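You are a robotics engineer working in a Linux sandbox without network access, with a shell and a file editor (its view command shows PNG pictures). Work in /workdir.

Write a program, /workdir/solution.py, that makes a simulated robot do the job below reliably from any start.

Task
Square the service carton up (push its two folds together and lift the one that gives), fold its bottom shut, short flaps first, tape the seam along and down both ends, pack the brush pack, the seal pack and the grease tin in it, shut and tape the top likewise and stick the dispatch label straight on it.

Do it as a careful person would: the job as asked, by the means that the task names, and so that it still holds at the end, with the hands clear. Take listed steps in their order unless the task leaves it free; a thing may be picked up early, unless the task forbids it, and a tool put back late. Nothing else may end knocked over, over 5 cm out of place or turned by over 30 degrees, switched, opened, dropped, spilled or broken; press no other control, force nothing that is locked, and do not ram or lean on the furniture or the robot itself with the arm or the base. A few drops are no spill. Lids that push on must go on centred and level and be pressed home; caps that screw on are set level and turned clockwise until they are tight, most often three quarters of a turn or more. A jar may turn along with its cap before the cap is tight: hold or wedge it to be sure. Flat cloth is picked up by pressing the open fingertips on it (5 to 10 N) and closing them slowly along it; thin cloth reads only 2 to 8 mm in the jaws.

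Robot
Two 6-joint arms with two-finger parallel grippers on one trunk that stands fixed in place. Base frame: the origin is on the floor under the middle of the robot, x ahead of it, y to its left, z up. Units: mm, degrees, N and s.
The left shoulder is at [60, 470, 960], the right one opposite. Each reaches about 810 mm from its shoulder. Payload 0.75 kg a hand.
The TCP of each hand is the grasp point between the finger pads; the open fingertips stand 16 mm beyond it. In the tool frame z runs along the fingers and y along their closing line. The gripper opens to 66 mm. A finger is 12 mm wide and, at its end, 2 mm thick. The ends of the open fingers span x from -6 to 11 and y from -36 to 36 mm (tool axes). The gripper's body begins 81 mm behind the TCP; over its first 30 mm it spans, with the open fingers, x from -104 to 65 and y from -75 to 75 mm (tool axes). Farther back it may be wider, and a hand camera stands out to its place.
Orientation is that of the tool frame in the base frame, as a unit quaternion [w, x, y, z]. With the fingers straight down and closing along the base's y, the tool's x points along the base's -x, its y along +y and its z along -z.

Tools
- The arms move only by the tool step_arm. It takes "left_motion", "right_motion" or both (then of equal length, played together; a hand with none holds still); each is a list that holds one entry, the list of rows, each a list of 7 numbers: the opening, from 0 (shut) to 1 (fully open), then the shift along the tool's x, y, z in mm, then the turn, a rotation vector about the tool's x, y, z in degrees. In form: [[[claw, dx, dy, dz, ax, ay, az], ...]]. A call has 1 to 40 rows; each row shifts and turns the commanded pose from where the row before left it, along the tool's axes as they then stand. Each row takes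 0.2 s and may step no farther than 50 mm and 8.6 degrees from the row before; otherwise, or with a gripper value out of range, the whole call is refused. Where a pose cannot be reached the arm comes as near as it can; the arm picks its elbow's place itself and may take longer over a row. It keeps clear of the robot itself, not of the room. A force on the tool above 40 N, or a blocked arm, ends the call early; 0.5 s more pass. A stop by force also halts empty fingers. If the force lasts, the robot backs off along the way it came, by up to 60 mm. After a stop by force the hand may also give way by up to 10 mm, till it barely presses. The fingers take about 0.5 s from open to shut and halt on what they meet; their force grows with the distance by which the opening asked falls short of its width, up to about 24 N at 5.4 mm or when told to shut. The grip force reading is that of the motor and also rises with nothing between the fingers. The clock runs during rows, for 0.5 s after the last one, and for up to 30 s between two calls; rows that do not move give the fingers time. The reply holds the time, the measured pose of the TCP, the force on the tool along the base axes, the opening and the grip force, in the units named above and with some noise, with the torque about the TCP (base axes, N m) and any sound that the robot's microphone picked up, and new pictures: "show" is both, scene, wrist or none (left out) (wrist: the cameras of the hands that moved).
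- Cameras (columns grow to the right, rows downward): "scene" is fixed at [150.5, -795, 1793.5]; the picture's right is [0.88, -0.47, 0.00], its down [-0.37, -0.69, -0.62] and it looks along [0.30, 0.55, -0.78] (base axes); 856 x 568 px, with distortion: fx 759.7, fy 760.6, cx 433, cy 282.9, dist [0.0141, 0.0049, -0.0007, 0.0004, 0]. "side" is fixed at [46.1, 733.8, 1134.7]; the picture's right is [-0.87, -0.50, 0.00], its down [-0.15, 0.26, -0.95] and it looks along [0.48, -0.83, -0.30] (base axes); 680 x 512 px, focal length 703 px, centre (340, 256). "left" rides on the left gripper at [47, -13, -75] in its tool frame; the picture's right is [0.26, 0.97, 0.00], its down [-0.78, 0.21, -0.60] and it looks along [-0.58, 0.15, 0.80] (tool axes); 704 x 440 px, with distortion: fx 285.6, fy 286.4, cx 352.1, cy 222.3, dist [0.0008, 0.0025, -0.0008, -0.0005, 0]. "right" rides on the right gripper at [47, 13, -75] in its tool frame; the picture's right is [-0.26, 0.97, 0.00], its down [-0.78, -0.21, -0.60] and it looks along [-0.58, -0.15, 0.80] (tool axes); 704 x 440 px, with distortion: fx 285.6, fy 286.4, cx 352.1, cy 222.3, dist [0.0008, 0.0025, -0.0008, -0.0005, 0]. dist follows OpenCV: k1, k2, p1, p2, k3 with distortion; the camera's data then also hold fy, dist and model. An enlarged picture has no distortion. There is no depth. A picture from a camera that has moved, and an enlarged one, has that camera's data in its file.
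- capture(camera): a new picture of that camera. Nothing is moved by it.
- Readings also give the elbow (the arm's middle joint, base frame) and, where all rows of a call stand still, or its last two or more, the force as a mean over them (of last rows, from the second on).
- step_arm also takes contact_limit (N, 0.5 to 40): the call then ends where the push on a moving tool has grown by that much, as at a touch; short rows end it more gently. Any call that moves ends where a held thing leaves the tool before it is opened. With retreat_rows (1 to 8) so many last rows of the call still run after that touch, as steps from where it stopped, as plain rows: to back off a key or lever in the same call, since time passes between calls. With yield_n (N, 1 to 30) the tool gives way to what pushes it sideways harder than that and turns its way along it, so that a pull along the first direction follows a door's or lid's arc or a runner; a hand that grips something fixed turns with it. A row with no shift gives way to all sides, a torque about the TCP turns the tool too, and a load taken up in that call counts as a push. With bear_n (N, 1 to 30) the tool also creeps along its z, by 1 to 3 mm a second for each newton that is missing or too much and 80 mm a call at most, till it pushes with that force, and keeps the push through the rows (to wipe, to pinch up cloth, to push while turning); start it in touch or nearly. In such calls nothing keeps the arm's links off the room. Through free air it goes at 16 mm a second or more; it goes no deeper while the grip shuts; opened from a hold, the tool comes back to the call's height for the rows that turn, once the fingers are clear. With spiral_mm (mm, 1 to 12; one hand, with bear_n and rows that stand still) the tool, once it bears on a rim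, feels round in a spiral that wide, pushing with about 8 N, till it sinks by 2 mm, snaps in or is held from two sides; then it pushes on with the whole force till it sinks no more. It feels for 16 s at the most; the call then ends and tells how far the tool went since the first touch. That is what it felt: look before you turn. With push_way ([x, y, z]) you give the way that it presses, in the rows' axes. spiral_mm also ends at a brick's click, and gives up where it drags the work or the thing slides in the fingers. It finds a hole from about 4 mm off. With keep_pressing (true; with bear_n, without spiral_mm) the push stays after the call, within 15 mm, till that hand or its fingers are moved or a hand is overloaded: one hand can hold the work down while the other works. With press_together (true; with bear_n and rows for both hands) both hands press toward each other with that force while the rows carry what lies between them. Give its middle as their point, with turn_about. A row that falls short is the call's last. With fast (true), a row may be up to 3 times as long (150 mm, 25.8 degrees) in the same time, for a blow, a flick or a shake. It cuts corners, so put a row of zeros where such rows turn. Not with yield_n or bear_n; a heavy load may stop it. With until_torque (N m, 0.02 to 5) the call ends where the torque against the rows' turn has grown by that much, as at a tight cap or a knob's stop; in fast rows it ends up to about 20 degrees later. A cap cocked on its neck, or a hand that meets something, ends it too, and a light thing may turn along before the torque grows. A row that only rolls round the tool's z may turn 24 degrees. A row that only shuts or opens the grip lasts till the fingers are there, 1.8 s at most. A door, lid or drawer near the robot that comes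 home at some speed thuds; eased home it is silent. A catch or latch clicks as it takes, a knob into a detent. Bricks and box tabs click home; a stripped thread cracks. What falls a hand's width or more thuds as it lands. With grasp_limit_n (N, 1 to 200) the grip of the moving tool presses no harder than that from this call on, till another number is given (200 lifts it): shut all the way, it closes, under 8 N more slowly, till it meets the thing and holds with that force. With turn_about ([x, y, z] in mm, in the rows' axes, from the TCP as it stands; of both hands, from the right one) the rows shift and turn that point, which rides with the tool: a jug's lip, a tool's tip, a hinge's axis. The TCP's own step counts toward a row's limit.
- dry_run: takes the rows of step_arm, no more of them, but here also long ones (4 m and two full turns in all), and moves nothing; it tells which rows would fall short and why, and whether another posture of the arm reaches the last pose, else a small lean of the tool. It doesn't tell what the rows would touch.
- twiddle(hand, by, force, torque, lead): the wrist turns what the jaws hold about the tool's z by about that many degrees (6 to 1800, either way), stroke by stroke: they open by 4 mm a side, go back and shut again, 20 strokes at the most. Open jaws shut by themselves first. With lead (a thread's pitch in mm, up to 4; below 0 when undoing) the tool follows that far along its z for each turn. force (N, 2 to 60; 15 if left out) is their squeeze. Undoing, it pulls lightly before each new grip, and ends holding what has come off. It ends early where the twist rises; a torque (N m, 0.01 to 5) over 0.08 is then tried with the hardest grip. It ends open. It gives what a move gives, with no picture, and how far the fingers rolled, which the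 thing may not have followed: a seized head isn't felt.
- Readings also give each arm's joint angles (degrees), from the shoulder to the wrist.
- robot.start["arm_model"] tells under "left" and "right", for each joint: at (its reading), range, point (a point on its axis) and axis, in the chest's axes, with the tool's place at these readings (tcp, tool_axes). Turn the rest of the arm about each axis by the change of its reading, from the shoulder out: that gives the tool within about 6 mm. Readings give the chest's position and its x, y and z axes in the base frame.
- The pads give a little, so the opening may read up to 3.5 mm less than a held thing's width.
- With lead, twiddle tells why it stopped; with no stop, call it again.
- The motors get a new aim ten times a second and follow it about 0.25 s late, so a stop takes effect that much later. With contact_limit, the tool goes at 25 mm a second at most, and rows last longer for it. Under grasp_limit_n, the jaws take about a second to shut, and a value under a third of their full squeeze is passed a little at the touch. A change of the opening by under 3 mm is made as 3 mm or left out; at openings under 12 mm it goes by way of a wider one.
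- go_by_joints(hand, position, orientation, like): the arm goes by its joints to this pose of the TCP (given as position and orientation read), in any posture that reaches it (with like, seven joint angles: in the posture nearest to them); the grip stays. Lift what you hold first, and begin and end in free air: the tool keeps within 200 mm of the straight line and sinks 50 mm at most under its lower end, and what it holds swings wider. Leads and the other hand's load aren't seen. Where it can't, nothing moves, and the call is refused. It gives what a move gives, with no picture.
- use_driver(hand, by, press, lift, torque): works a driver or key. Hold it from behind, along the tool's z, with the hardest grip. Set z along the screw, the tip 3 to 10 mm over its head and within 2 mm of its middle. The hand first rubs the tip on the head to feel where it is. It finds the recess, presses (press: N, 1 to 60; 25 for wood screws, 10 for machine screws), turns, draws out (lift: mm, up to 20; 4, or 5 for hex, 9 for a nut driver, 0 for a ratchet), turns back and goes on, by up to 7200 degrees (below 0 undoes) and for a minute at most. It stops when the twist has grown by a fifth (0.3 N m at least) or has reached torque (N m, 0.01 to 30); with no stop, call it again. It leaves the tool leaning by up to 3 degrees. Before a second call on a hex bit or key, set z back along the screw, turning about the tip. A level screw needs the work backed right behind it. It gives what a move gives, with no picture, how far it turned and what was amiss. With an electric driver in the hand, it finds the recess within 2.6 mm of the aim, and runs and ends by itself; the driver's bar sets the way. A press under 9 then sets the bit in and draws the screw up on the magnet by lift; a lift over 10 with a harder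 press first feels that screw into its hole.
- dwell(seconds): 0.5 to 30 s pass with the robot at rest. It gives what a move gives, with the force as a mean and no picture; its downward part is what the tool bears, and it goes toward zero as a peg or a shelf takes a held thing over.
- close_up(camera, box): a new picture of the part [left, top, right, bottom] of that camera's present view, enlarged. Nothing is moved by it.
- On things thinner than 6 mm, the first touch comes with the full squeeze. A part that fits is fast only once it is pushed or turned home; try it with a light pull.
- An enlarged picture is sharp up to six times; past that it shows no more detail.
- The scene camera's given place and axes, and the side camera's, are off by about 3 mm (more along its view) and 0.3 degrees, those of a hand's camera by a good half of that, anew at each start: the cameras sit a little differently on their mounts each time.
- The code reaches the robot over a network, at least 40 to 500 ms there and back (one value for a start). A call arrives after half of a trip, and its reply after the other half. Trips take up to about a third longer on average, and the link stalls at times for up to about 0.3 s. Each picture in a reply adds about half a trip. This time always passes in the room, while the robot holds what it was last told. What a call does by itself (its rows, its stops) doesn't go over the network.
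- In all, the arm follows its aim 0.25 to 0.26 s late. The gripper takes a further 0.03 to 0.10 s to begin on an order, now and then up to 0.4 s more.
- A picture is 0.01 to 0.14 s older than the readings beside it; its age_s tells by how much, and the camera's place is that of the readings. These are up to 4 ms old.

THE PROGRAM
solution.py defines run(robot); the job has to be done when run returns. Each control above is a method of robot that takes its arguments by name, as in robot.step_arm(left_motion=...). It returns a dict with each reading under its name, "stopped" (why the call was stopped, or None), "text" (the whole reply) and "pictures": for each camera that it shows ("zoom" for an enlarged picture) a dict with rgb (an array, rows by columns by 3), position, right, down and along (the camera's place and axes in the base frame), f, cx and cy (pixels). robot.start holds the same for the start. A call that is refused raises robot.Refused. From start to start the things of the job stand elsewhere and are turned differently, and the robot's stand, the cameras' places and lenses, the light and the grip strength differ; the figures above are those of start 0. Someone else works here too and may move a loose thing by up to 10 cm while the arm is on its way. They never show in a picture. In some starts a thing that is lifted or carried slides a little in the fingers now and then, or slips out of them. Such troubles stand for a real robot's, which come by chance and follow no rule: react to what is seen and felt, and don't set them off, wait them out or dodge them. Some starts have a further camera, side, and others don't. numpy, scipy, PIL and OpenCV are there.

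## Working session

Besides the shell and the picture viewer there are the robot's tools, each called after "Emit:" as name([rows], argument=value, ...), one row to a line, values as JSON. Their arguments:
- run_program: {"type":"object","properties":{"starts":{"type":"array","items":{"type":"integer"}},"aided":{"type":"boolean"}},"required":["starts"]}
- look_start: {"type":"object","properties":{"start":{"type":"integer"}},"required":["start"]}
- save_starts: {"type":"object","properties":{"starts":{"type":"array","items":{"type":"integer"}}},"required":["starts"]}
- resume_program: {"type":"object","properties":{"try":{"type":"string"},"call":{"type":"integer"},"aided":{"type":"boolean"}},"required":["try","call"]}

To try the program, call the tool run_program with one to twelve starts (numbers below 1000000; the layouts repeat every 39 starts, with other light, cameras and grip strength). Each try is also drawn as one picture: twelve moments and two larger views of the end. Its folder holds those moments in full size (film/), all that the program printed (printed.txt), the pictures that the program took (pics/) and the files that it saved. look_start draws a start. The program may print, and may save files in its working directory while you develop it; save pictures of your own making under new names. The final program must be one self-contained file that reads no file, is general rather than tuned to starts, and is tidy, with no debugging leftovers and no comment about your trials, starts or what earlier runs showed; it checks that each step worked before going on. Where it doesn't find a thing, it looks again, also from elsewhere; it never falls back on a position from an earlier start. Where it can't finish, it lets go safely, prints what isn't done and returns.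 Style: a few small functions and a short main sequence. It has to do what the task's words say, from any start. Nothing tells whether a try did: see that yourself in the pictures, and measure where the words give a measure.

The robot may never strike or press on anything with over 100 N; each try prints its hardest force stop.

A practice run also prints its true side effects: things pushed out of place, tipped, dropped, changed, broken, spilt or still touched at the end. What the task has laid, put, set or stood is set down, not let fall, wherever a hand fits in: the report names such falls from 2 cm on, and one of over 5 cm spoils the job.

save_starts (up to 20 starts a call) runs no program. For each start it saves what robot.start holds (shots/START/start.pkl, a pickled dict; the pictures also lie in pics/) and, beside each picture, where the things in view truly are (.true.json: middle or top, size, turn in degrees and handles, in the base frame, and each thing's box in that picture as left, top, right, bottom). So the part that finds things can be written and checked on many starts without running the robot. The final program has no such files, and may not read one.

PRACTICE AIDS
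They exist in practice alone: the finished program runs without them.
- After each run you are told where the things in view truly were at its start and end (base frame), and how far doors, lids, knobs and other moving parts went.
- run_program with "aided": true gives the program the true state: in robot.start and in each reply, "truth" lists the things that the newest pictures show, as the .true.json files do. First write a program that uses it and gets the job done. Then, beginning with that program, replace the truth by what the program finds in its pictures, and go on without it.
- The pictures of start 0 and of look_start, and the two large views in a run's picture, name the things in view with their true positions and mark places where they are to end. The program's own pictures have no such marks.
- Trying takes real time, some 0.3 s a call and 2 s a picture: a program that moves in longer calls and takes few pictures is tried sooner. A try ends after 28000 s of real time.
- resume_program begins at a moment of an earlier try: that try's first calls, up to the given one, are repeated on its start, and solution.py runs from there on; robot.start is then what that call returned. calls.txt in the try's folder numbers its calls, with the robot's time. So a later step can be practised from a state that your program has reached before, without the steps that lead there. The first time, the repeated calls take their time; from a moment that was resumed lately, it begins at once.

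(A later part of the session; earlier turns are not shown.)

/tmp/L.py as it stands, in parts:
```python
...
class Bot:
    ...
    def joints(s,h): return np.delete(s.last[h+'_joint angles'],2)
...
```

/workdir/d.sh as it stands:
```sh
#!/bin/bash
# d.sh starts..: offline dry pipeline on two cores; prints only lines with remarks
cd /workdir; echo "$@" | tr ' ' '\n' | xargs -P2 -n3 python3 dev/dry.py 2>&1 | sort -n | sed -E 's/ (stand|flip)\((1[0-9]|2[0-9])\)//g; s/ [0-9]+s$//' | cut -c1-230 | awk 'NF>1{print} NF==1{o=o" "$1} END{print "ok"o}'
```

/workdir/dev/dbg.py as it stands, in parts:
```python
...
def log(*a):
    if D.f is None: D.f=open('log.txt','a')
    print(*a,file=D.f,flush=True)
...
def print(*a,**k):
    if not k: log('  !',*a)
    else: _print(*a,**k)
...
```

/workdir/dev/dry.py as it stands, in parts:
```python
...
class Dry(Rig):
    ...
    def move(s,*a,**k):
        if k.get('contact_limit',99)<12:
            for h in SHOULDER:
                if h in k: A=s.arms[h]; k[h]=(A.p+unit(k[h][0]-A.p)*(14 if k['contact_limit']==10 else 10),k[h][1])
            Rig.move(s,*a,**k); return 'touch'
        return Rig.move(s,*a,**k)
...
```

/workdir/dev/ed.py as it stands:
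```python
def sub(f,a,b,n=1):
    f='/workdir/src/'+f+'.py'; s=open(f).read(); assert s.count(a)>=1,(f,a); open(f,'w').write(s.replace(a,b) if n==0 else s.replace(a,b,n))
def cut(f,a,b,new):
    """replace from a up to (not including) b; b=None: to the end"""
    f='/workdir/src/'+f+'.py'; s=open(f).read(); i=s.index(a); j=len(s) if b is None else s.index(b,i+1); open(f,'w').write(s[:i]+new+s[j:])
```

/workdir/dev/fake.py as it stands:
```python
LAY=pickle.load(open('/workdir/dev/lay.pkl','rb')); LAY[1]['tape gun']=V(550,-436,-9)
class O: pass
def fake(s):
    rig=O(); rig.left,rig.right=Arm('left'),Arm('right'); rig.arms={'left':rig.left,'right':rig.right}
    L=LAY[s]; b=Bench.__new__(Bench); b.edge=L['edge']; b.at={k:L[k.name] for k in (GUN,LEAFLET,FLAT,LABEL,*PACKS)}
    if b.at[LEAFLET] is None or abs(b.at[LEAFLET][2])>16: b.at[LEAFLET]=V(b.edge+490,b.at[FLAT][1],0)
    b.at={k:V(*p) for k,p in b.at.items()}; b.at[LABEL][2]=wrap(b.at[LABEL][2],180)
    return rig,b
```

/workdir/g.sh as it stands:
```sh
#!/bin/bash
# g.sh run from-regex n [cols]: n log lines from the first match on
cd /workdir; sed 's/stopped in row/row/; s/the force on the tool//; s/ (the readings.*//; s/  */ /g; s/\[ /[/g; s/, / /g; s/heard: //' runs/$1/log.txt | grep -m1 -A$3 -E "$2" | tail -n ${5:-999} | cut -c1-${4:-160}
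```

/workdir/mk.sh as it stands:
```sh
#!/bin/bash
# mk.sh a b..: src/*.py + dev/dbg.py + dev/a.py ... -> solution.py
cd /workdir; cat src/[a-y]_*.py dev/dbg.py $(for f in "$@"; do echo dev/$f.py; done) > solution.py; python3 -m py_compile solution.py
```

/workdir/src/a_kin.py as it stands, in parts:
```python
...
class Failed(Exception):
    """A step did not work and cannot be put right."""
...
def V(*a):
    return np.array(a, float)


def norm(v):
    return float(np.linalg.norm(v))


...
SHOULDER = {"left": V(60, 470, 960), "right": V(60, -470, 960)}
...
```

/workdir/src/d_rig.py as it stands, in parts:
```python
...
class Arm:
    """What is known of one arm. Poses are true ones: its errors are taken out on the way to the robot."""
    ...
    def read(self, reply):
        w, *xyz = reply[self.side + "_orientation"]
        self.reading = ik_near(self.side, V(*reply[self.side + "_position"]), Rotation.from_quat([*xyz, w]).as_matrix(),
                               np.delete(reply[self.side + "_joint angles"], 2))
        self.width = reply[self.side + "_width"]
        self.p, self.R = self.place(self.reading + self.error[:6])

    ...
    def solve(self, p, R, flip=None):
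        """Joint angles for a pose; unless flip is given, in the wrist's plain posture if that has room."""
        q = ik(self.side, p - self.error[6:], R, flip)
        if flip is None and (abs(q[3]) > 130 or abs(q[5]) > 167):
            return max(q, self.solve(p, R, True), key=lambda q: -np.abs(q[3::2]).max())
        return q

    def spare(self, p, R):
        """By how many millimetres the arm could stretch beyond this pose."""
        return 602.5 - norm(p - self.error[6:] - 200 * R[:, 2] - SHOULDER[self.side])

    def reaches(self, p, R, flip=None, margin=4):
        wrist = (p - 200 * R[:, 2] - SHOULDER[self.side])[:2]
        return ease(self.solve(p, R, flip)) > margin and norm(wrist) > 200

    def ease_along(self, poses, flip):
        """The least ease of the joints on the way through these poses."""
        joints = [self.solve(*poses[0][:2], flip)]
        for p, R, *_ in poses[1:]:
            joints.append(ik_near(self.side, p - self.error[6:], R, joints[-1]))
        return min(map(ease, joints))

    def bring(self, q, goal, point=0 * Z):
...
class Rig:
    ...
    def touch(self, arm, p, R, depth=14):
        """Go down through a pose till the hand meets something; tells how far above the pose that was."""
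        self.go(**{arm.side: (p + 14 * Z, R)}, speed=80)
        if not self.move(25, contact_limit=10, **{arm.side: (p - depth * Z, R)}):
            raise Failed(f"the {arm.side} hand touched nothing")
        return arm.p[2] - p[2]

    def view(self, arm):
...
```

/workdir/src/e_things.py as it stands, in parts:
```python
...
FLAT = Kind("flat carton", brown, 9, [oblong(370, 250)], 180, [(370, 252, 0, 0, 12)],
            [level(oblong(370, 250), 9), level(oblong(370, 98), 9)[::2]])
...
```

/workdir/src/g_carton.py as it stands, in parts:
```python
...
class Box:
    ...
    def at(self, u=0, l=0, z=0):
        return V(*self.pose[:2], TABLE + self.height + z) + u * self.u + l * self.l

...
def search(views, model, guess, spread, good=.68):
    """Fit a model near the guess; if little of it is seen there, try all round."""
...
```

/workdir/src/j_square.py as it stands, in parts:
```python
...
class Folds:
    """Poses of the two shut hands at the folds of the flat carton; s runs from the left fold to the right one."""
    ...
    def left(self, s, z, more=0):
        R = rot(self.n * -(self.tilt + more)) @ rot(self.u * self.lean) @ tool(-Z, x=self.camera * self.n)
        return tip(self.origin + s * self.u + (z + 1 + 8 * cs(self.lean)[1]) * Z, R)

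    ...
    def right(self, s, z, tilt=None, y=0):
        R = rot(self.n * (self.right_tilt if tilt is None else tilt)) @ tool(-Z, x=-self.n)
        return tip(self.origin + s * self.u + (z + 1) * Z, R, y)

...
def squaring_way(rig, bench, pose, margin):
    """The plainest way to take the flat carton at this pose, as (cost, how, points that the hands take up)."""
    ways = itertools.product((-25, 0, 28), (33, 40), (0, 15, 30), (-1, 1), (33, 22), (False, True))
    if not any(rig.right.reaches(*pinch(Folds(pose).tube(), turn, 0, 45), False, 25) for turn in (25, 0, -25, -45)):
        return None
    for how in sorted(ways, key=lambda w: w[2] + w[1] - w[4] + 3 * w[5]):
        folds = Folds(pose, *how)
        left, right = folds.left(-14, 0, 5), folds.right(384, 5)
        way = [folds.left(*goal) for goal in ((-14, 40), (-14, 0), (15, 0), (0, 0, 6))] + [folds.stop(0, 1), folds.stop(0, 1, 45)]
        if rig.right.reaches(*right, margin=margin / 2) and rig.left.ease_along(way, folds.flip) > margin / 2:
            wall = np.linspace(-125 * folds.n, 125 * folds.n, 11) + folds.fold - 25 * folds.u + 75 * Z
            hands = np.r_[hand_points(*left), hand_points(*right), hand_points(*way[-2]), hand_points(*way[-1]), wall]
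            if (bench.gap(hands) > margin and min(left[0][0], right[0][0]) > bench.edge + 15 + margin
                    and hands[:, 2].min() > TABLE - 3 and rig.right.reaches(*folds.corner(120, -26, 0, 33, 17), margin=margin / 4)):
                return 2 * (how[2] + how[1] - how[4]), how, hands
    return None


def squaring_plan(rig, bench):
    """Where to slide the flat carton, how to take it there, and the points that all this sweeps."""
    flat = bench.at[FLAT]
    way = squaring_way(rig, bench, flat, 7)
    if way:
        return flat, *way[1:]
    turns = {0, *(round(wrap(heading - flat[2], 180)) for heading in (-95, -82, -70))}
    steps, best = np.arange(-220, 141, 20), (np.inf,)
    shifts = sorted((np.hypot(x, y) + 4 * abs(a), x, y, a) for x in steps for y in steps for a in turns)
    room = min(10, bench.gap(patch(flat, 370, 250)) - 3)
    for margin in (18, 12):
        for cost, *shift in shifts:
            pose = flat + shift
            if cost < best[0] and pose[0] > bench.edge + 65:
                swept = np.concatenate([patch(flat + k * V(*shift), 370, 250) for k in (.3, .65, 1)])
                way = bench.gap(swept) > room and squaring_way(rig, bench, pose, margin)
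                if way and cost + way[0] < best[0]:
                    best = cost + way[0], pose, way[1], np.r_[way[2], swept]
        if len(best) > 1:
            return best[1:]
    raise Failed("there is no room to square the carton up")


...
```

```bash
cd /workdir; cat > /tmp/e.py <<'E'
exec(open('/workdir/dev/ed.py').read())
sub('d_rig','''        return min(map(ease, joints))
''','''        return min(map(ease, joints)) if all(q[4] * joints[0][4] > 0 for q in joints) else -9
''')
E
python3 /tmp/e.py; ./mk.sh main; cat > /tmp/a.py <<'E'
exec(open('/workdir/dev/off.py').read())
import glob,re
a=Arm('right'); rows=[]
for d in sorted(glob.glob('/workdir/runs/09[0-9]_start*'))+sorted(glob.glob('/workdir/runs/08[5-9]_start*')):
    try: L=open(d+'/log.txt').read().split('\n')
    except: continue
    last=None
    for i,l in enumerate(L):
        m=re.search(r'squaring_plan \[(.*?)\] -> \[(.*?)\] (\(.*?\))',l)
        if m: last=(V(*map(float,m[2].split())),eval(m[3])); done=False
        if last and not done and ('> square_up' in l or l.startswith('  !')):
            done=True
            if len(last[1])<6: continue
            f=Folds(last[0],*last[1]); p,R=f.right(384,0); q=a.solve(p,R); pz=[x for x in L[max(0,i-14):i] if '> push_folds' in x]
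            rows.append((round(a.spare(p,R)),d[-11:],last[0].round(),last[1],'r',round(norm((p-SHOULDER['right'])[:2])),'j5',round(q[4]),pz[-1][15:32] if pz else '',l[:50] if '!' in l else ''))
for r in sorted(rows,key=lambda r:r[0]): print(*r)
E
python3 /tmp/a.py
```

```text
19 097_start67 [ 461. -200.  -56.] (28, 33, 15, 1, 22, False) r 552 j5 84    ! the hands have missed the carton's folds; tryi
35 /092_start9 [ 470. -300.  -63.] (28, 40, 0, -1, 22, False) r 530 j5 81    ! a move was stopped: stopped in row 3 (left han
39 097_start67 [ 472. -218.  -58.] (0, 33, 0, -1, 22, False) r 529 j5 79 372 [-3.8 -6.2] (   ! the left arm cannot reach [369. -51. 754.]; tr
44 /096_start5 [410. -71. -59.] (28, 40, 0, -1, 33, False) r 537 j5 76    ! a move was stopped: stopped in row 3 (left han
44 097_start48 [ 438. -297.  -63.] (28, 33, 15, 1, 33, False) r 500 j5 85    ! the seal pack is not in the hand; trying again
44 097_start67 [ 466. -209.  -58.] (0, 33, 15, 1, 22, False) r 525 j5 77    ! the hands have missed the carton's folds; tryi
47 /092_start9 [ 473. -303.  -62.] (-25, 40, 0, 1, 33, False) r 490 j5 86    ! the brush pack has been moved; trying again
47 097_start48 [ 433. -284.  -62.] (28, 33, 15, 1, 33, False) r 498 j5 84 370 [-3.  -3.8] (   ! the carton has not opened up; trying again
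48 /092_start9 [ 473. -303.  -62.] (-25, 40, 0, 1, 33, False) r 490 j5 85    ! a move was stopped: stopped in row 3 (left han
55 /092_start9 [ 468. -297.  -63.] (-25, 40, 15, -1, 33, False) r 483 j5 84    ! the tape does not take all along the seam; try
115 /095_start5 [389. -48. -70.] (28, 33, 0, -1, 33, False) r 491 j5 58    ! the brush pack is not in the hand; trying agai
159 092_start13 [ 430. -330.  -75.] (-25, 40, 0, -1, 22, False) r 407 j5 58    ! the right arm cannot reach [ 614. -187. 1128.]
169 /092_start3 [ 461. -218.  -81.] (-25, 33, 0, 1, 33, True) r 412 j5 58    ! the right arm cannot reach [ 510. -172. 1046.]
192 /092_start5 [ 433. -209.  -80.] (-25, 33, 0, 1, 33, True) r 390 j5 55    ! the right arm cannot reach [ 615. -189. 1128.]
211 097_start53 [ 395. -301.  -81.] (-25, 33, 0, -1, 33, False) r 346 j5 57    ! the hands have missed the carton's folds; tryi
222 /096_start8 [ 373. -288.  -83.] (0, 33, 0, -1, 33, False) r 342 j5 55 370 [-2.8  2.2] (   ! the carton has not opened up; trying again
226 097_start53 [ 368. -279.  -82.] (0, 33, 0, -1, 33, False) r 339 j5 55    ! the tape does not take all along the seam; try
230 /095_start5 [ 407. -227.  -83.] (-25, 33, 0, -1, 33, False) r 352 j5 51 370 [2.6 1. ] (35   ! the carton has not opened up; trying again
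231 /096_start5 [ 406. -228.  -83.] (-25, 33, 0, -1, 33, False) r 351 j5 51 367 [2.3 1.5] (36   ! the carton has not opened up; trying again
233 092_start19 [ 381. -283.  -82.] (-25, 33, 15, -1, 33, False) r 329 j5 54 370 [-0.5  3.4] (   ! a move was stopped: stopped in row 19 (right h
234 /092_start7 [ 409. -234.  -84.] (-25, 33, 30, 1, 33, False) r 348 j5 51 373 [-3.7 -0. ] (   ! a move was stopped: stopped in row 19 (right h
234 /096_start8 [ 369. -245.   98.] (0, 33, 0, -1, 33, False) r 341 j5 52    ! the seal pack has been moved; trying again
235 /095_start5 [366. -30. -84.] (0, 33, 0, -1, 33, False) r 405 j5 38    ! the flat carton has been moved; trying again
238 092_start19 [ 378. -283.  -82.] (-25, 33, 30, -1, 33, True) r 324 j5 54    ! a move was stopped: stopped in row 11 (right h
265 /092_start0 [ 415. -127.  -90.] (-25, 33, 0, 1, 33, True) r 360 j5 40    ! the grease tin has been moved; trying again
268 /092_start0 [ 417. -129.   90.] (-25, 33, 0, 1, 33, True) r 358 j5 39    ! a move was refused: it found no way there; not
268 092_start11 [ 416. -190.   90.] (-25, 33, 0, 1, 33, True) r 339 j5 43    ! the right arm cannot reach [ 508. -174. 1046.]
271 /095_start0 [ 415. -149.   90.] (-25, 33, 0, 1, 33, True) r 349 j5 40    ! the tape does not take all along the seam; try
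271 /096_start0 [ 414. -147.   90.] (-25, 33, 0, 1, 22, True) r 349 j5 33    ! the grease tin has been moved; trying again
276 097_start62 [ 349. -308.  -82.] (-25, 33, 0, -1, 22, False) r 297 j5 43    ! a move was stopped: stopped in row 2 (right ha
280 /095_start6 [ 340. -352.   89.] (-25, 33, 30, -1, 33, True) r 269 j5 51    ! a move was stopped: stopped in row 15 (right h
281 097_start62 [ 342. -275.  -84.] (-25, 33, 15, -1, 33, False) r 283 j5 49 371 [-1.6 -1.4] (   ! the left arm cannot reach [292. -83. 758.]; tr
283 /096_start8 [ 393. -309.   84.] (-25, 33, 15, -1, 33, False) r 293 j5 47 372 [-3.4  2.1] (   ! the carton has not opened up; trying again
285 097_start73 [ 412. -251.   85.] (-25, 33, 15, 1, 33, True) r 310 j5 44    ! the flat carton does not get to where it can b
286 097_start73 [ 411. -250.   85.] (-25, 33, 15, 1, 33, True) r 310 j5 44    ! the flat carton does not get to where it can b
290 095_start19 [ 341. -302.  -88.] (-25, 33, 0, 1, 33, True) r 270 j5 49    ! a move was stopped: stopped in row 4 (left han
292 095_start33 [ 358. -301.   89.] (-25, 33, 0, 1, 33, True) r 275 j5 48    ! the tube's flap is not in the hand; trying aga
296 092_start33 [ 363. -283.   89.] (-25, 33, 0, 1, 33, False) r 278 j5 46 372 [-1.8 -1.6] (   ! a move was stopped: stopped in row 8 (right ha
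298 /092_start6 [ 356. -330.   85.] (-25, 33, 30, -1, 33, False) r 264 j5 48    ! a move was stopped: stopped in row 10 (right h
300 095_start17 [ 349. -184.  -84.] (-25, 33, 0, -1, 33, False) r 298 j5 43    ! a move was stopped: stopped in row 5 (right ha
300 097_start73 [ 386. -269.   86.] (-25, 33, 0, -1, 33, False) r 287 j5 44    ! a move was stopped: stopped in row 3 (right ha
301 /096_start6 [ 338. -352.   85.] (-25, 33, 15, -1, 33, False) r 252 j5 48    ! a move was stopped: stopped in row 17 (right h
303 /095_start6 [ 336. -347.   85.] (-25, 33, 30, -1, 33, True) r 250 j5 48    ! the seal pack is not in the hand; trying again
312 092_start17 [ 369. -181.  -90.] (-25, 33, 0, 1, 33, True) r 298 j5 40 372 [-2.8  2.2] (   ! a move was stopped: stopped in row 4 (right ha
317 /092_start6 [ 335. -330.   85.] (-25, 33, 30, -1, 33, False) r 243 j5 46    ! a move was stopped: stopped in row 11 (right h
320 /096_start2 [ 350. -355.   83.] (-25, 40, 15, -1, 22, False) r 256 j5 38    ! a move was stopped: stopped in row 5 (left han
323 /096_start2 [ 348. -354.   82.] (-25, 40, 15, -1, 22, False) r 253 j5 38    ! the grease tin is not in the hand; trying agai
332 096_start19 [ 339. -298.   85.] (-25, 33, 30, -1, 33, True) r 240 j5 43    ! the seal pack is not in the hand; trying again
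342 097_start49 [ 336. -300.   83.] (-25, 33, 0, -1, 33, False) r 230 j5 42    ! a move was stopped: stopped in row 9 (right ha
362 /096_start2 [ 325. -274.   84.] (-25, 33, 0, -1, 33, False) r 220 j5 40    ! a move was stopped: stopped in row 7 (right ha
364 095_start17 [ 345. -182.  -95.] (-25, 33, 0, 1, 33, True) r 258 j5 35    ! a move was stopped: stopped in row 16 (right h
371 097_start51 [ 346. -238.   81.] (-25, 33, 0, 1, 33, True) r 233 j5 37    ! a move was stopped: stopped in row 3 (right ha
```

```bash
cd /workdir; cat > /tmp/sq.py <<'E'
import sys
exec(open('/workdir/dev/off.py').read()); exec(open('/workdir/dev/fake.py').read())
for s in map(int,sys.argv[1:]):
    rig,b=fake(s); b.end=440; t=time.time()
    try: g,how,_=squaring_plan(rig,b)
    except Failed as e: print(s,b.at[FLAT].round(),e); continue
    f=Folds(g,*how); print(s,int(b.edge),b.at[FLAT].round().astype(int),(g-b.at[FLAT]).round().astype(int),*[int(h) for h in how],'sp',round(rig.right.spare(*f.right(384,0))),round(rig.left.spare(*f.left(15,0))),f'{time.time()-t:.0f}s')
E
seq 0 38 | xargs -P2 -n5 python3 /tmp/sq.py | sort -n; grep -h "> slide\|squaring_plan" runs/097_start{48,67,73,53}/log.txt | cut -c1-110
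```

```text
0 292 [ 490 -150  -90] [-100   20   -5] -25 33 0 1 33 1 sp 319 149 18s
1 252 [ 422 -140 -100] [0 0 0] -25 33 15 1 33 0 sp 315 144 0s
2 204 [ 349 -351   83] [0 0 0] -25 40 15 -1 22 0 sp 320 34 0s
3 296 [ 494 -236  -79] [-40   0  -3] -25 33 0 1 22 1 sp 189 65 8s
4 296 [ 490 -250  -90] [-80   0   0] -25 33 0 1 33 1 sp 259 61 9s
5 304 [ 489 -204  -63] [-80 -20 -19] -25 33 0 1 33 1 sp 224 101 11s
6 208 [ 417 -366   79] [-80  20   6] -25 33 30 -1 33 1 sp 303 40 27s
7 296 [ 450 -270  -98] [-40  40  16] -25 33 30 -1 33 1 sp 222 115 27s
8 300 [ 534 -314   75] [-140    0   10] -25 40 15 -1 33 0 sp 274 49 19s
9 252 [ 475 -301  -62] [-40  20   0] 28 33 15 1 33 0 sp 48 43 1s
10 248 [ 474 -316   84] [-140   20    0] -25 33 0 1 33 1 sp 339 50 22s
11 304 [ 490 -200  -90] [-100   20   -5] -25 33 0 1 22 1 sp 319 113 25s
12 252 [ 446 -239   60] [-100  -20   25] -25 33 0 1 33 1 sp 341 78 3s
13 296 [ 431 -328  -75] [0 0 0] -25 40 0 -1 22 0 sp 159 27 0s
14 292 [ 486 -300  -89] [-100    0    0] -25 40 0 1 22 1 sp 277 51 19s
15 296 [ 478 -173 -103] [-60   0   0] -25 33 15 1 33 1 sp 335 113 7s
16 296 [ 490 -250  -90] [-80   0   0] -25 33 0 1 22 1 sp 270 61 13s
17 252 [ 440 -200  -90] [-80   0   0] -25 33 0 1 22 1 sp 325 131 15s
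18 244 [ 434 -299  -98] [-60  20   3] -25 33 0 1 33 1 sp 310 45 7s
19 252 [ 436 -320  -69] [-100   20  -26] -25 33 30 -1 22 1 sp 349 84 31s
20 292 [ 458 -190 -110] [-40 -40   0] -25 33 15 1 33 1 sp 366 47 6s
21 204 [ 396 -273  -94] [-40  40   0] -25 33 0 1 33 1 sp 337 96 4s
22 244 [ 413 -268   78] [-60  20   0] -25 33 0 1 33 1 sp 378 62 3s
23 244 [ 424 -259  -99] [-80   0   4] -25 33 30 -1 22 1 sp 356 119 14s
24 208 [ 325 -170 -102] [0 0 7] -25 33 30 -1 33 1 sp 384 207 8s
25 248 [ 440 -250  -90] [-100   20   -5] -25 33 0 1 33 1 sp 359 105 18s
26 300 [ 426 -264   85] [0 0 0] -25 33 0 -1 33 0 sp 268 23 0s
27 304 [ 500 -307  -61] [-40  40   0] 28 33 15 1 22 0 sp 40 44 5s
28 296 [ 498 -233  -60] [-20  40   0] 0 33 15 1 22 0 sp 41 100 5s
29 252 [ 473 -310  -80] [-80  20   0] -25 33 0 -1 22 0 sp 230 55 7s
30 296 [ 477 -239   73] [-60   0   0] -25 33 15 1 33 1 sp 347 54 8s
31 248 [ 448 -250  -82] [-60  40   0] -25 33 30 -1 22 1 sp 257 141 23s
32 296 [ 487 -224  -97] [-60 -20   2] -25 33 15 1 33 1 sp 272 75 19s
33 292 [ 440 -300  -90] [-80   0   0] -25 33 0 1 22 1 sp 304 47 15s
34 304 [ 471 -260 -124] [-80   0  29] -25 33 0 1 33 1 sp 301 51 8s
35 248 [ 420 -189  -88] [-80   0  -7] -25 33 0 1 33 1 sp 368 138 15s
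36 204 [ 412 -292  -65] [-60  40 -17] -25 33 0 -1 22 0 sp 288 105 16s
37 252 [ 385 -315   78] [ 0 20 20] -25 33 0 1 22 1 sp 246 53 11s
38 256 [ 440 -200  -90] [-100   20   -5] -25 33 0 1 33 1 sp 369 145 16s
  > squaring_plan [ 474.  -304.5  -62.6] -> [ 434.  -284.5  -62.6] (28, 33, 15, -1, 33, True) 
  > squaring_plan [ 433.2 -284.2  -61.9] -> [ 433.2 -284.2  -61.9] (28, 33, 15, 1, 33, False) 
  > squaring_plan [ 437.9 -297.2  -62.8] -> [ 437.9 -297.2  -62.8] (28, 33, 15, 1, 33, False) 
  > squaring_plan [ 495.9 -234.7  -61. ] -> [ 455.9 -194.7  -61. ] (28, 33, 15, 1, 22, False) (26s)
  > squaring_plan [ 461.3 -200.1  -56.4] -> [ 461.3 -200.1  -56.4] (28, 33, 15, 1, 22, False) 
  > squaring_plan [ 466.1 -209.   -57.7] -> [ 466.1 -209.   -57.7] (0, 33, 15, 1, 22, False) 
  > squaring_plan [ 472.1 -217.9  -57.7] -> [ 472.1 -217.9  -57.7] (0, 33, 0, -1, 22, False) 
  > squaring_plan [ 475.1 -221.1  -56.9] -> [ 475.1 -221.1  -56.9] (0, 33, 0, -1, 22, False) 
  > squaring_plan [ 470.7 -268.8   55.6] -> [ 410.7 -248.8   84.6] (-25, 33, 15, 1, 33, True) (19s)
  > squaring_plan [ 414.2 -250.6   75.2] -> [ 414.2 -250.6   85.2] (-25, 33, 15, 1, 33, True) 
  > squaring_plan [ 414.4 -249.4   75.6] -> [ 414.4 -249.4   84.6] (-25, 33, 15, 1, 33, True) 
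  > squaring_plan [ 412.5 -251.3   76.1] -> [ 412.5 -251.3   85.1] (-25, 33, 15, 1, 33, True) 
  > squaring_plan [ 413.7 -250.2   75.8] -> [ 413.7 -250.2   84.8] (-25, 33, 15, 1, 33, True) 
  > squaring_plan [ 411.5 -251.2   76.9] -> [ 411.5 -251.2   84.9] (-25, 33, 15, 1, 33, True) 
  > squaring_plan [ 412.7 -251.3   77. ] -> [ 412.7 -251.3   85. ] (-25, 33, 15, 1, 33, True) 
  > squaring_plan [ 412.9 -249.8   77.3] -> [ 412.9 -249.8   85.3] (-25, 33, 15, 1, 33, True) 
  > squaring_plan [ 413.1 -251.4   78. ] -> [ 413.1 -251.4   85. ] (-25, 33, 15, 1, 33, True) 
  > squaring_plan [ 412.  -250.3   78.5] -> [ 412.  -250.3   85.5] (-25, 33, 15, 1, 33, True) 
  > squaring_plan [ 411.8 -250.5   78.7] -> [ 411.8 -250.5   84.7] (-25, 33, 15, 1, 33, True) 
  > squaring_plan [ 411.4 -249.5   78.9] -> [ 411.4 -249.5   84.9] (-25, 33, 15, 1, 33, True) 
  > squaring_plan [ 409.2 -249.4   79. ] -> [ 389.2 -269.4   85. ] (-25, 33, 0, 1, 33, True) 
  > squaring_plan [ 386.4 -268.7   85.5] -> [ 386.4 -268.7   85.5] (-25, 33, 0, -1, 33, False) 
  > squaring_plan [ 488.1 -304.   -90. ] -> [ 408.1 -284.   -95. ] (-25, 33, 15, 1, 33, True) (40s)
  > squaring_plan [ 414.8 -283.6  -75.2] -> [ 394.8 -303.6  -82.2] (-25, 33, 0, -1, 22, False) (10s)
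  > squaring_plan [ 395.1 -300.8  -81.2] -> [ 395.1 -300.8  -81.2] (-25, 33, 0, -1, 33, False) 
  > squaring_plan [ 388.2 -260.9  -83. ] -> [ 368.2 -280.9  -83. ] (0, 33, 0, -1, 33, False) 
  > squaring_plan [ 368.2 -278.8  -82. ] -> [ 368.2 -278.8  -82. ] (0, 33, 0, -1, 33, False) 
```

```bash
cd /workdir; ./g.sh 097_start53 "395.1 -300.8  -81.2|395.1 -300.8 -81.2" 24 190 18; echo; ./g.sh 097_start67 "461.3 -200.1 -56.4" 24 190 16
```

```text
#136 push_folds:1224 L[337 -99 762] e[-4 0 21] F[3 -6 -2] w0.0 STOP row 2 (left hand): changed by as much as was asked; the c 
#137 push_folds:1225 R[404 -510 773] e[0 0 4] F[-5 1 3] w0.0 
#138 push_folds:1225 R[409 -511 757] e[5 -1 17] F[-2 -1 4] w0.0 STOP row 6 (right hand): changed by as much as was asked; the 
#139 push_folds:1226 L[341 -99 764] e[1 0 1] F[-4 7 1] w0.0 R[403 -509 762] e[-1 0 -3] F[6 -2 -7] w0.0 
#140 push_folds:1227 L[341 -113 763] e[-2 0 0] F[-5 8 3] w0.0 R[405 -504 766] e[1 2 1] F[7 -3 -5] w0.0 
#141 push_folds:1228 R[399 -476 766] e[1 -5 1] F[8 -7 -4] w0.0 c[387 -207 742] y-82 t0 W2 B0,0,0,0 T0,0,0,.
 ! the hands have missed the carton's folds; trying again
#143 back_off:1792 R[401 -479 784] e[1 1 0] F[-2 2 -6] w15.0 c[385 -198 742] y-82 t0 W2 B0,0,0,0 T0,0,0,.
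#144 let_go:1801 R[398 -481 1049] e[-2 -2 -1] F[0 1 -6] w15.0 c[385 -198 742] y-82 t0 W2 B0,.,0,0 T0,.,0,0
#146 back_off:1792 L[340 -101 768] e[-1 9 -17] F[6 -11 -5] w15.0 c[382 -183 742] y-83 t0 W2 B0,.,0,0 T0,.,0,0
#147 let_go:1801 L[340 -100 1062] e[0 2 12] F[-6 13 -6] w15.0 c[382 -183 742] y-83 t0 W2 B0,0,0,0 T0,0,.,.
 > choose_site [410. -160. 169.] score 24 
 > Bench.locate flat carton [388.2 -260.9 -83. ] true [391.1 -257.4 -83. ] (11s)
 > squaring_plan [388.2 -260.9 -83. ] -> [368.2 -280.9 -83. ] (0 33 0 -1 33 False) 
#159 slide:1190 L[129 724 1043] e[-5 1 -15] F[3 6 2] w65.9 c[382 -183 742] y-83 t0 W. B.,.,.,. T.,.,.,.
#160 slide:1193 R[397 -274 1042] e[6 -4 -8] F[-7 -5 -5] w65.6 c[382 -183 742] y-83 t0 W2 B.,0,0,0 T0,0,0,0
#161 slide:1193 R[390 -267 805] e[-2 3 2] F[2 2 4] w65.6 c[382 -183 742] y-83 t0 W2 B0,0,0,0 T.,0,0,0
#162 slide:1194 R[392 -273 777] e[1 -3 0] F[2 1 3] w65.6 c[382 -183 742] y-83 t0 W2 B.,0,0,0 T0,0,0,0

#122 push_folds:1224 L[367 -11 769] e[2 5 0] F[0 -3 2] w0.0 
#123 push_folds:1224 L[366 -18 752] e[1 -3 10] F[2 -5 1] w0.0 STOP row 6 (left hand): changed by as much as was asked; the c 
#124 push_folds:1225 R[602 -352 779] e[3 2 10] F[2 1 2] w0.0 
#125 push_folds:1225 R[599 -354 760] e[0 1 18] F[14 0 -3] w0.0 STOP row 5 (right hand): changed by as much as was asked; the 
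#126 push_folds:1226 L[365 -16 752] e[0 0 -1] F[3 -10 -3] w0.0 R[597 -355 764] e[-2 -1 -3] F[12 1 -5] w0.0 
#127 push_folds:1227 L[374 -26 754] e[2 1 1] F[-4 9 4] w0.0 R[599 -350 768] e[2 1 0] F[15 1 -4] w0.0 
#128 push_folds:1228 R[577 -322 769] e[-1 0 1] F[16 2 -3] w0.0 
 ! the hands have missed the carton's folds; trying again
#130 back_off:1792 R[580 -328 790] e[1 -2 1] F[2 2 -4] w15.2 
#131 let_go:1801 R[542 -336 1052] e[-1 -3 2] F[4 0 -2] w15.2 W2 B0,.,0,0 T0,0,0,0
#133 back_off:1792 L[365 -22 765] e[-6 2 -10] F[4 -8 -6] w15.2 W2 B0,0,0,0 T0,.,0,0
#134 let_go:1801 L[363 -19 1051] e[-2 3 1] F[1 0 -5] w15.2 W2 B0,0,.,0 T0,0,0,0
 > choose_site [410. -145. 169.] score 24 
 > Bench.locate flat carton [466.1 -209. -57.7] true [461.8 -198.9 -57. ] (17s)
 > squaring_plan [466.1 -209. -57.7] -> [466.1 -209. -57.7] (0 33 15 1 22 False) 
#147 push_folds:1221 L[347 -39 1045] e[-4 -2 -5] F[6 -13 4] w0.0 W2 B0,0,0,0 T0,.,0,0
```

```bash
cd /workdir; grep -n "\.touch(" src/*.py; cat > /tmp/e.py <<'E'
exec(open('/workdir/dev/ed.py').read())
sub('d_rig','''        if not self.move(25, contact_limit=10, **{arm.side: (p - depth * Z, R)}):
            raise Failed(f"the {arm.side} hand touched nothing")
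        return arm.p[2] - p[2]
''','''        for _ in range(4):      # the joints' friction may pass for a touch, so go on till the hand gets no farther
            before = arm.p[2]
            if not self.move(25, contact_limit=10, **{arm.side: (p - depth * Z, R)}):
                raise Failed(f"the {arm.side} hand touched nothing")
            if arm.p[2] > before - 2:
                break
        return arm.p[2] - p[2]
''')
sub('j_square','''        if rig.right.reaches(*right, margin=margin / 2) and rig.left.ease_along(way, folds.flip) > margin / 2:
''','''        if (rig.right.reaches(*right, margin=margin / 2) and rig.right.spare(*right) > 60 + 3 * margin
                and rig.left.ease_along(way, folds.flip) > margin / 2):
''')
sub('j_square','''    shifts = sorted((np.hypot(x, y) + 4 * abs(a), x, y, a) for x in steps for y in steps for a in turns)
''','''    shifts = sorted((np.hypot(x, y) + 4 * abs(a), x, y, a) for x in steps for y in steps for a in turns
                    if np.hypot(x, y) > 2 * abs(a))      # the carton turns with the hand only while it slides
''')
E
python3 /tmp/e.py; ./mk.sh main; seq 0 38 | xargs -P2 -n5 python3 /tmp/sq.py | sort -n
```

```text
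src/j_square.py:86:    top += rig.touch(rig.right, p, R)
src/j_square.py:116:    zl = rig.touch(left, *folds.left(-14, 0)) - .5
src/j_square.py:117:    zr = rig.touch(right, *folds.right(384, 0))
0 292 [ 490 -150  -90] [-100   20   -5] -25 33 0 1 33 1 sp 319 149 14s
1 252 [ 422 -140 -100] [0 0 0] -25 33 15 1 33 0 sp 315 144 0s
2 204 [ 349 -351   83] [0 0 0] -25 40 15 -1 22 0 sp 320 34 0s
3 296 [ 494 -236  -79] [-40   0  -3] -25 33 0 1 22 1 sp 189 65 5s
4 296 [ 490 -250  -90] [-80   0   0] -25 33 0 1 33 1 sp 259 61 8s
5 304 [ 489 -204  -63] [-80 -20 -19] -25 33 0 1 33 1 sp 224 101 6s
6 208 [ 417 -366   79] [-80  20   6] -25 33 30 -1 33 1 sp 303 40 22s
7 296 [ 450 -270  -98] [-40  40  16] -25 33 30 -1 33 1 sp 222 115 23s
8 300 [ 534 -314   75] [-140    0   10] -25 40 15 -1 33 0 sp 274 49 16s
9 252 [ 475 -301  -62] [-60  20  -8] 0 33 15 -1 22 1 sp 146 57 5s
10 248 [ 474 -316   84] [-140   20    0] -25 33 0 1 33 1 sp 339 50 20s
11 304 [ 490 -200  -90] [-100   20   -5] -25 33 0 1 22 1 sp 319 113 20s
12 252 [ 446 -239   60] [-100  -20   25] -25 33 0 1 33 1 sp 341 78 2s
13 296 [ 431 -328  -75] [0 0 0] -25 40 0 -1 22 0 sp 159 27 0s
14 292 [ 486 -300  -89] [-100    0    0] -25 40 0 1 22 1 sp 277 51 15s
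15 296 [ 478 -173 -103] [-60   0   0] -25 33 15 1 33 1 sp 335 113 7s
16 296 [ 490 -250  -90] [-80   0   0] -25 33 0 1 22 1 sp 270 61 10s
17 252 [ 440 -200  -90] [-80   0   0] -25 33 0 1 22 1 sp 325 131 14s
18 244 [ 434 -299  -98] [-60  20   3] -25 33 0 1 33 1 sp 310 45 7s
19 252 [ 436 -320  -69] [-100   20  -26] -25 33 30 -1 22 1 sp 349 84 22s
20 292 [ 458 -190 -110] [-40 -40   0] -25 33 15 1 33 1 sp 366 47 5s
21 204 [ 396 -273  -94] [-40  40   0] -25 33 0 1 33 1 sp 337 96 4s
22 244 [ 413 -268   78] [-60  20   0] -25 33 0 1 33 1 sp 378 62 3s
23 244 [ 424 -259  -99] [-80   0   4] -25 33 30 -1 22 1 sp 356 119 12s
24 208 [ 325 -170 -102] [-20  20   7] 0 33 30 -1 33 1 sp 379 221 15s
25 248 [ 440 -250  -90] [-100   20   -5] -25 33 0 1 33 1 sp 359 105 17s
26 300 [ 426 -264   85] [0 0 0] -25 33 0 -1 33 0 sp 268 23 0s
27 304 [ 500 -307  -61] [-60  80  -9] 0 33 0 -1 22 0 sp 125 89 7s
28 296 [ 498 -233  -60] [-80  80 -10] 28 33 0 -1 22 0 sp 115 153 10s
29 252 [ 473 -310  -80] [-80  20   0] -25 33 0 -1 22 0 sp 230 55 5s
30 296 [ 477 -239   73] [-60   0   0] -25 33 15 1 33 1 sp 347 54 7s
31 248 [ 448 -250  -82] [-60  40   0] -25 33 30 -1 22 1 sp 257 141 18s
32 296 [ 487 -224  -97] [-60 -20   2] -25 33 15 1 33 1 sp 272 75 17s
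33 292 [ 440 -300  -90] [-80   0   0] -25 33 0 1 22 1 sp 304 47 13s
34 304 [ 471 -260 -124] [-80   0  29] -25 33 0 1 33 1 sp 301 51 5s
35 248 [ 420 -189  -88] [-80   0  -7] -25 33 0 1 33 1 sp 368 138 13s
36 204 [ 412 -292  -65] [-60  40 -17] -25 33 0 -1 22 0 sp 288 105 10s
37 252 [ 385 -315   78] [-40   0   7] -25 33 30 -1 33 1 sp 318 67 11s
38 256 [ 440 -200  -90] [-100   20   -5] -25 33 0 1 33 1 sp 369 145 13s
```

```bash
cd /workdir; cat src/[a-z]_*.py > solution.py; python3 -m py_compile solution.py; (./d.sh $(seq 0 38) > /tmp/dry.txt 2>&1 &)
```

```text
(no output)
```

Emit:
run_program(starts=[100,105])

```text
start 100: the program ran to its end; ended at 2716 s after 801 calls; force stops 0; side effects: none; picture: runs/100_start100/film.png
truly, at the start (base frame, mm): service carton middle [433.0, -195.0, 742.0], turned -102.0 degrees; brush pack middle [377.0, 53.0, 755.0], turned -129.0 degrees; service carton inside top [390.0, -186.0, 818.0], turned -102.0 degrees; seal pack middle [319.0, 177.0, 753.0], turned 153.0 degrees; grease tin middle [470.0, 257.0, 757.0], turned 161.0 degrees; dispatch label middle [533.0, 20.0, 815.0], turned -94.0 degrees; service carton front bottom flap middle [347.0, -176.0, 742.0], turned to 0.0 degrees (shut 90.0, open 0.0); service carton left bottom flap middle [358.0, -143.0, 748.0], turned to 0.0 degrees (shut 90.0, open 0.0); service carton back bottom flap middle [315.0, -323.0, 751.0], turned to 0.0 degrees (shut 90.0, open 0.0); service carton left wall middle [441.0, -161.0, 748.0], turned to 2.0 degrees (shut 90.0, open 0.0); service carton back wall middle [402.0, -342.0, 751.0], turned to 178.0 degrees (shut 90.0, open 0.0); service carton right bottom flap middle [312.0, -358.0, 744.0], turned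 to -0.0 degrees (shut 90.0, open 0.0); service carton right wall middle [395.0, -376.0, 744.0], turned to 2.0 degrees (shut 90.0, open 0.0); service carton left top flap middle [524.0, -178.0, 748.0], turned to 0.0 degrees (shut 90.0, open 0.0); service carton front top flap middle [520.0, -213.0, 742.0], turned to 0.0 degrees (shut 90.0, open 0.0); service carton back top flap middle [489.0, -360.0, 751.0], turned to 0.0 degrees (shut 90.0, open 0.0)
truly, at the end (base frame, mm): service carton middle [410.0, -107.0, 792.0], turned -10.0 degrees; brush pack middle [334.0, -147.0, 762.0], turned -98.0 degrees; service carton inside top [397.0, -182.0, 748.0], turned -10.0 degrees; seal pack middle [473.0, -165.0, 760.0], turned -100.0 degrees; grease tin middle [401.0, -149.0, 760.0], turned 122.0 degrees; dispatch label middle [392.0, -150.0, 846.0], turned -100.0 degrees; service carton front top flap middle [403.0, -144.0, 843.0], turned to 90.3 degrees (shut 90.0, open 0.0); service carton left top flap middle [325.0, -170.0, 839.0], turned to 90.0 degrees (shut 90.0, open 0.0); service carton back top flap middle [392.0, -221.0, 843.0], turned to 90.1 degrees (shut 90.0, open 0.0); service carton right top flap middle [470.0, -196.0, 839.0], turned to 90.0 degrees (shut 90.0, open 0.0); service carton left wall middle [288.0, -164.0, 792.0], turned to 89.1 degrees (shut 90.0, open 0.0); service carton front bottom flap middle [403.0, -144.0, 742.0], turned to 90.0 degrees (shut 90.0, open 0.0); service carton left bottom flap middle [325.0, -170.0, 745.0], turned to 89.7 degrees (shut 90.0, open 0.0); service carton back wall middle [386.0, -259.0, 792.0], turned to 90.9 degrees (shut 90.0, open 0.0); service carton right wall middle [508.0, -202.0, 792.0], turned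 to 89.1 degrees (shut 90.0, open 0.0); service carton back bottom flap middle [392.0, -221.0, 742.0], turned to 90.0 degrees (shut 90.0, open 0.0)
truly, parts that move: service carton front bottom flap turns from 90 (shut) to 0 (open) degrees: 0 at the start, -1.5 to 90.4 on the way, 90 at the end; service carton left bottom flap turns from 90 (shut) to 0 (open) degrees: 0 at the start, 0 to 129.7 on the way, 89.7 at the end; service carton back bottom flap turns from 90 (shut) to 0 (open) degrees: 0 at the start, -18.3 to 90.4 on the way, 90 at the end; service carton left wall turns from 90 (shut) to 0 (open) degrees: 2 at the start, 2 to 128.7 on the way, 89.1 at the end; service carton back wall turns from 90 (shut) to 0 (open) degrees: 178 at the start, 51.3 to 178 on the way, 90.9 at the end; service carton right bottom flap turns from 90 (shut) to 0 (open) degrees: -0 at the start, -0 to 134 on the way, 89.7 at the end; service carton right wall turns from 90 (shut) to 0 (open) degrees: 2 at the start, 2 to 128.7 on the way, 89.1 at the end; service carton left top flap turns from 90 (shut) to 0 (open) degrees: 0 at the start, 0 to 136.3 on the way, 90 at the end
The carton is packed, taped and labelled.

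start 105: the program ran to its end; ended at 2912 s after 920 calls; force stops 0; side effects: none; picture: runs/100_start105/film.png
truly, at the start (base frame, mm): service carton middle [460.0, -240.0, 742.0], turned -61.0 degrees; brush pack middle [408.0, -65.0, 755.0], turned -16.0 degrees; service carton inside top [421.0, -262.0, 818.0], turned -61.0 degrees; seal pack middle [373.0, 60.0, 753.0], turned 151.0 degrees; grease tin middle [398.0, 201.0, 757.0], turned 18.0 degrees; dispatch label middle [601.0, -40.0, 815.0], turned -86.0 degrees; service carton back bottom flap middle [455.0, -414.0, 751.0], turned to 0.0 degrees (shut 90.0, open 0.0); service carton back wall middle [533.0, -371.0, 751.0], turned to 178.0 degrees (shut 90.0, open 0.0); service carton right bottom flap middle [476.0, -443.0, 744.0], turned to -0.0 degrees (shut 90.0, open 0.0); service carton right wall middle [550.0, -402.0, 744.0], turned to 2.0 degrees (shut 90.0, open 0.0); service carton front bottom flap middle [383.0, -283.0, 742.0], turned to 0.0 degrees (shut 90.0, open 0.0); service carton left bottom flap middle [369.0, -251.0, 748.0], turned to 0.0 degrees (shut 90.0, open 0.0); service carton left wall middle [443.0, -209.0, 748.0], turned to 2.0 degrees (shut 90.0, open 0.0); service carton back top flap middle [611.0, -328.0, 751.0], turned to 0.0 degrees (shut 90.0, open 0.0); service carton right top flap middle [624.0, -361.0, 744.0], turned to -0.0 degrees (shut 90.0, open 0.0); service carton front top flap middle [538.0, -197.0, 742.0], turned to 0.0 degrees (shut 90.0, open 0.0)
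truly, at the end (base frame, mm): service carton middle [401.0, -59.0, 792.0], turned -10.0 degrees; brush pack middle [318.0, -106.0, 762.0], turned 82.0 degrees; service carton inside top [388.0, -135.0, 748.0], turned -10.0 degrees; seal pack middle [456.0, -120.0, 760.0], turned -99.0 degrees; grease tin middle [390.0, -100.0, 761.0], turned -162.0 degrees; dispatch label middle [601.0, -40.0, 815.0], turned -86.0 degrees; service carton left top flap middle [315.0, -122.0, 839.0], turned to 90.0 degrees (shut 90.0, open 0.0); service carton front top flap middle [394.0, -97.0, 843.0], turned to 90.3 degrees (shut 90.0, open 0.0); service carton back top flap middle [382.0, -173.0, 843.0], turned to 90.3 degrees (shut 90.0, open 0.0); service carton right top flap middle [460.0, -147.0, 839.0], turned to 90.0 degrees (shut 90.0, open 0.0); service carton left wall middle [278.0, -116.0, 792.0], turned to 89.7 degrees (shut 90.0, open 0.0); service carton back wall middle [375.0, -211.0, 792.0], turned to 90.3 degrees (shut 90.0, open 0.0); service carton left bottom flap middle [315.0, -122.0, 745.0], turned to 89.7 degrees (shut 90.0, open 0.0); service carton right wall middle [498.0, -154.0, 792.0], turned to 89.7 degrees (shut 90.0, open 0.0); service carton front bottom flap middle [394.0, -97.0, 742.0], turned to 90.0 degrees (shut 90.0, open 0.0); service carton back bottom flap middle [382.0, -173.0, 742.0], turned to 90.0 degrees (shut 90.0, open 0.0)
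truly, parts that move: service carton back bottom flap turns from 90 (shut) to 0 (open) degrees: 0 at the start, -17.3 to 90.3 on the way, 90 at the end; service carton back wall turns from 90 (shut) to 0 (open) degrees: 178 at the start, 49.7 to 178 on the way, 90.3 at the end; service carton right bottom flap turns from 90 (shut) to 0 (open) degrees: -0 at the start, -0.1 to 133.5 on the way, 89.7 at the end; service carton right wall turns from 90 (shut) to 0 (open) degrees: 2 at the start, 2 to 130.3 on the way, 89.7 at the end; service carton front bottom flap turns from 90 (shut) to 0 (open) degrees: 0 at the start, -1.5 to 90.3 on the way, 90 at the end; service carton left bottom flap turns from 90 (shut) to 0 (open) degrees: 0 at the start, 0 to 132 on the way, 89.7 at the end; service carton left wall turns from 90 (shut) to 0 (open) degrees: 2 at the start, 2 to 130.3 on the way, 89.7 at the end; service carton back top flap turns from 90 (shut) to 0 (open) degrees: 0 at the start, -50.3 to 90.4 on the way, 90.3 at the end
a move was stopped: stopped in row 21 (right hand): the held thing left the tool; the commanded pose is now the measured one; trying again
the tape gun is not to be seen; trying again
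the tape gun is not to be seen; trying again
Stopped: the tape gun is not to be seen. Not done: taping the top, sticking the label on.
```

```bash
cd /workdir; cp solution.py bak/final_100.py; cat /tmp/dry.txt; ls runs/100_start105; grep -n "left the tool" -B12 -A3 runs/100_start105/calls.txt | cut -c1-200
```

```text
1: square(gap1loverbend)
2: square(gap-8rpush_folds)
3: square(gap-7rpush_folds) stand(6)
4: square(gap-7rpush_folds) stand(6)
5: square(gap-0rpush_folds) stand(8)
6: square(gap-3rpush_folds) flip(gap-1lcarry -1)
7: square(gap-3rpush_folds) stand(6)
10: flip(9)
11: square(gap1rpush_folds) stand(8)
13: square(gap-4rpush_folds) stand(6)
14: square(gap-7rpush_folds)
15: stand(6)
16: square(gap-3rpush_folds) stand(6)
17: square(gap-3rpush_folds)
18: square(gap2loverbend)
19: square(gap-4rpush_folds) flip(gap1lcarry 2) seal(j5=3rput_in)
21: square(gap-8rpush_folds)
23: flip(gap-5lcarry 6) seal(j5=2rput_in)
26: stand(step24rstand_up 11)
27: stand(8)
28: square(gap2ltake) stand(6)
29: square(gap-4rpush_folds)
30: stand(6)
32: stand(6)
33: square(gap-4rpush_folds) flip(6) longs2(slack-1lcrease_longJ2)
34: stand(8)
36: square(gap-6rpush_folds)
37: square(gap2loverbend) flip(8) seal(j5=3rput_in)
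ok 0: 8: 9: 12: 20: 22: 24: 25: 31: 35: 38:
calls.txt
film
film.png
pics
printed.txt
solution.py
```

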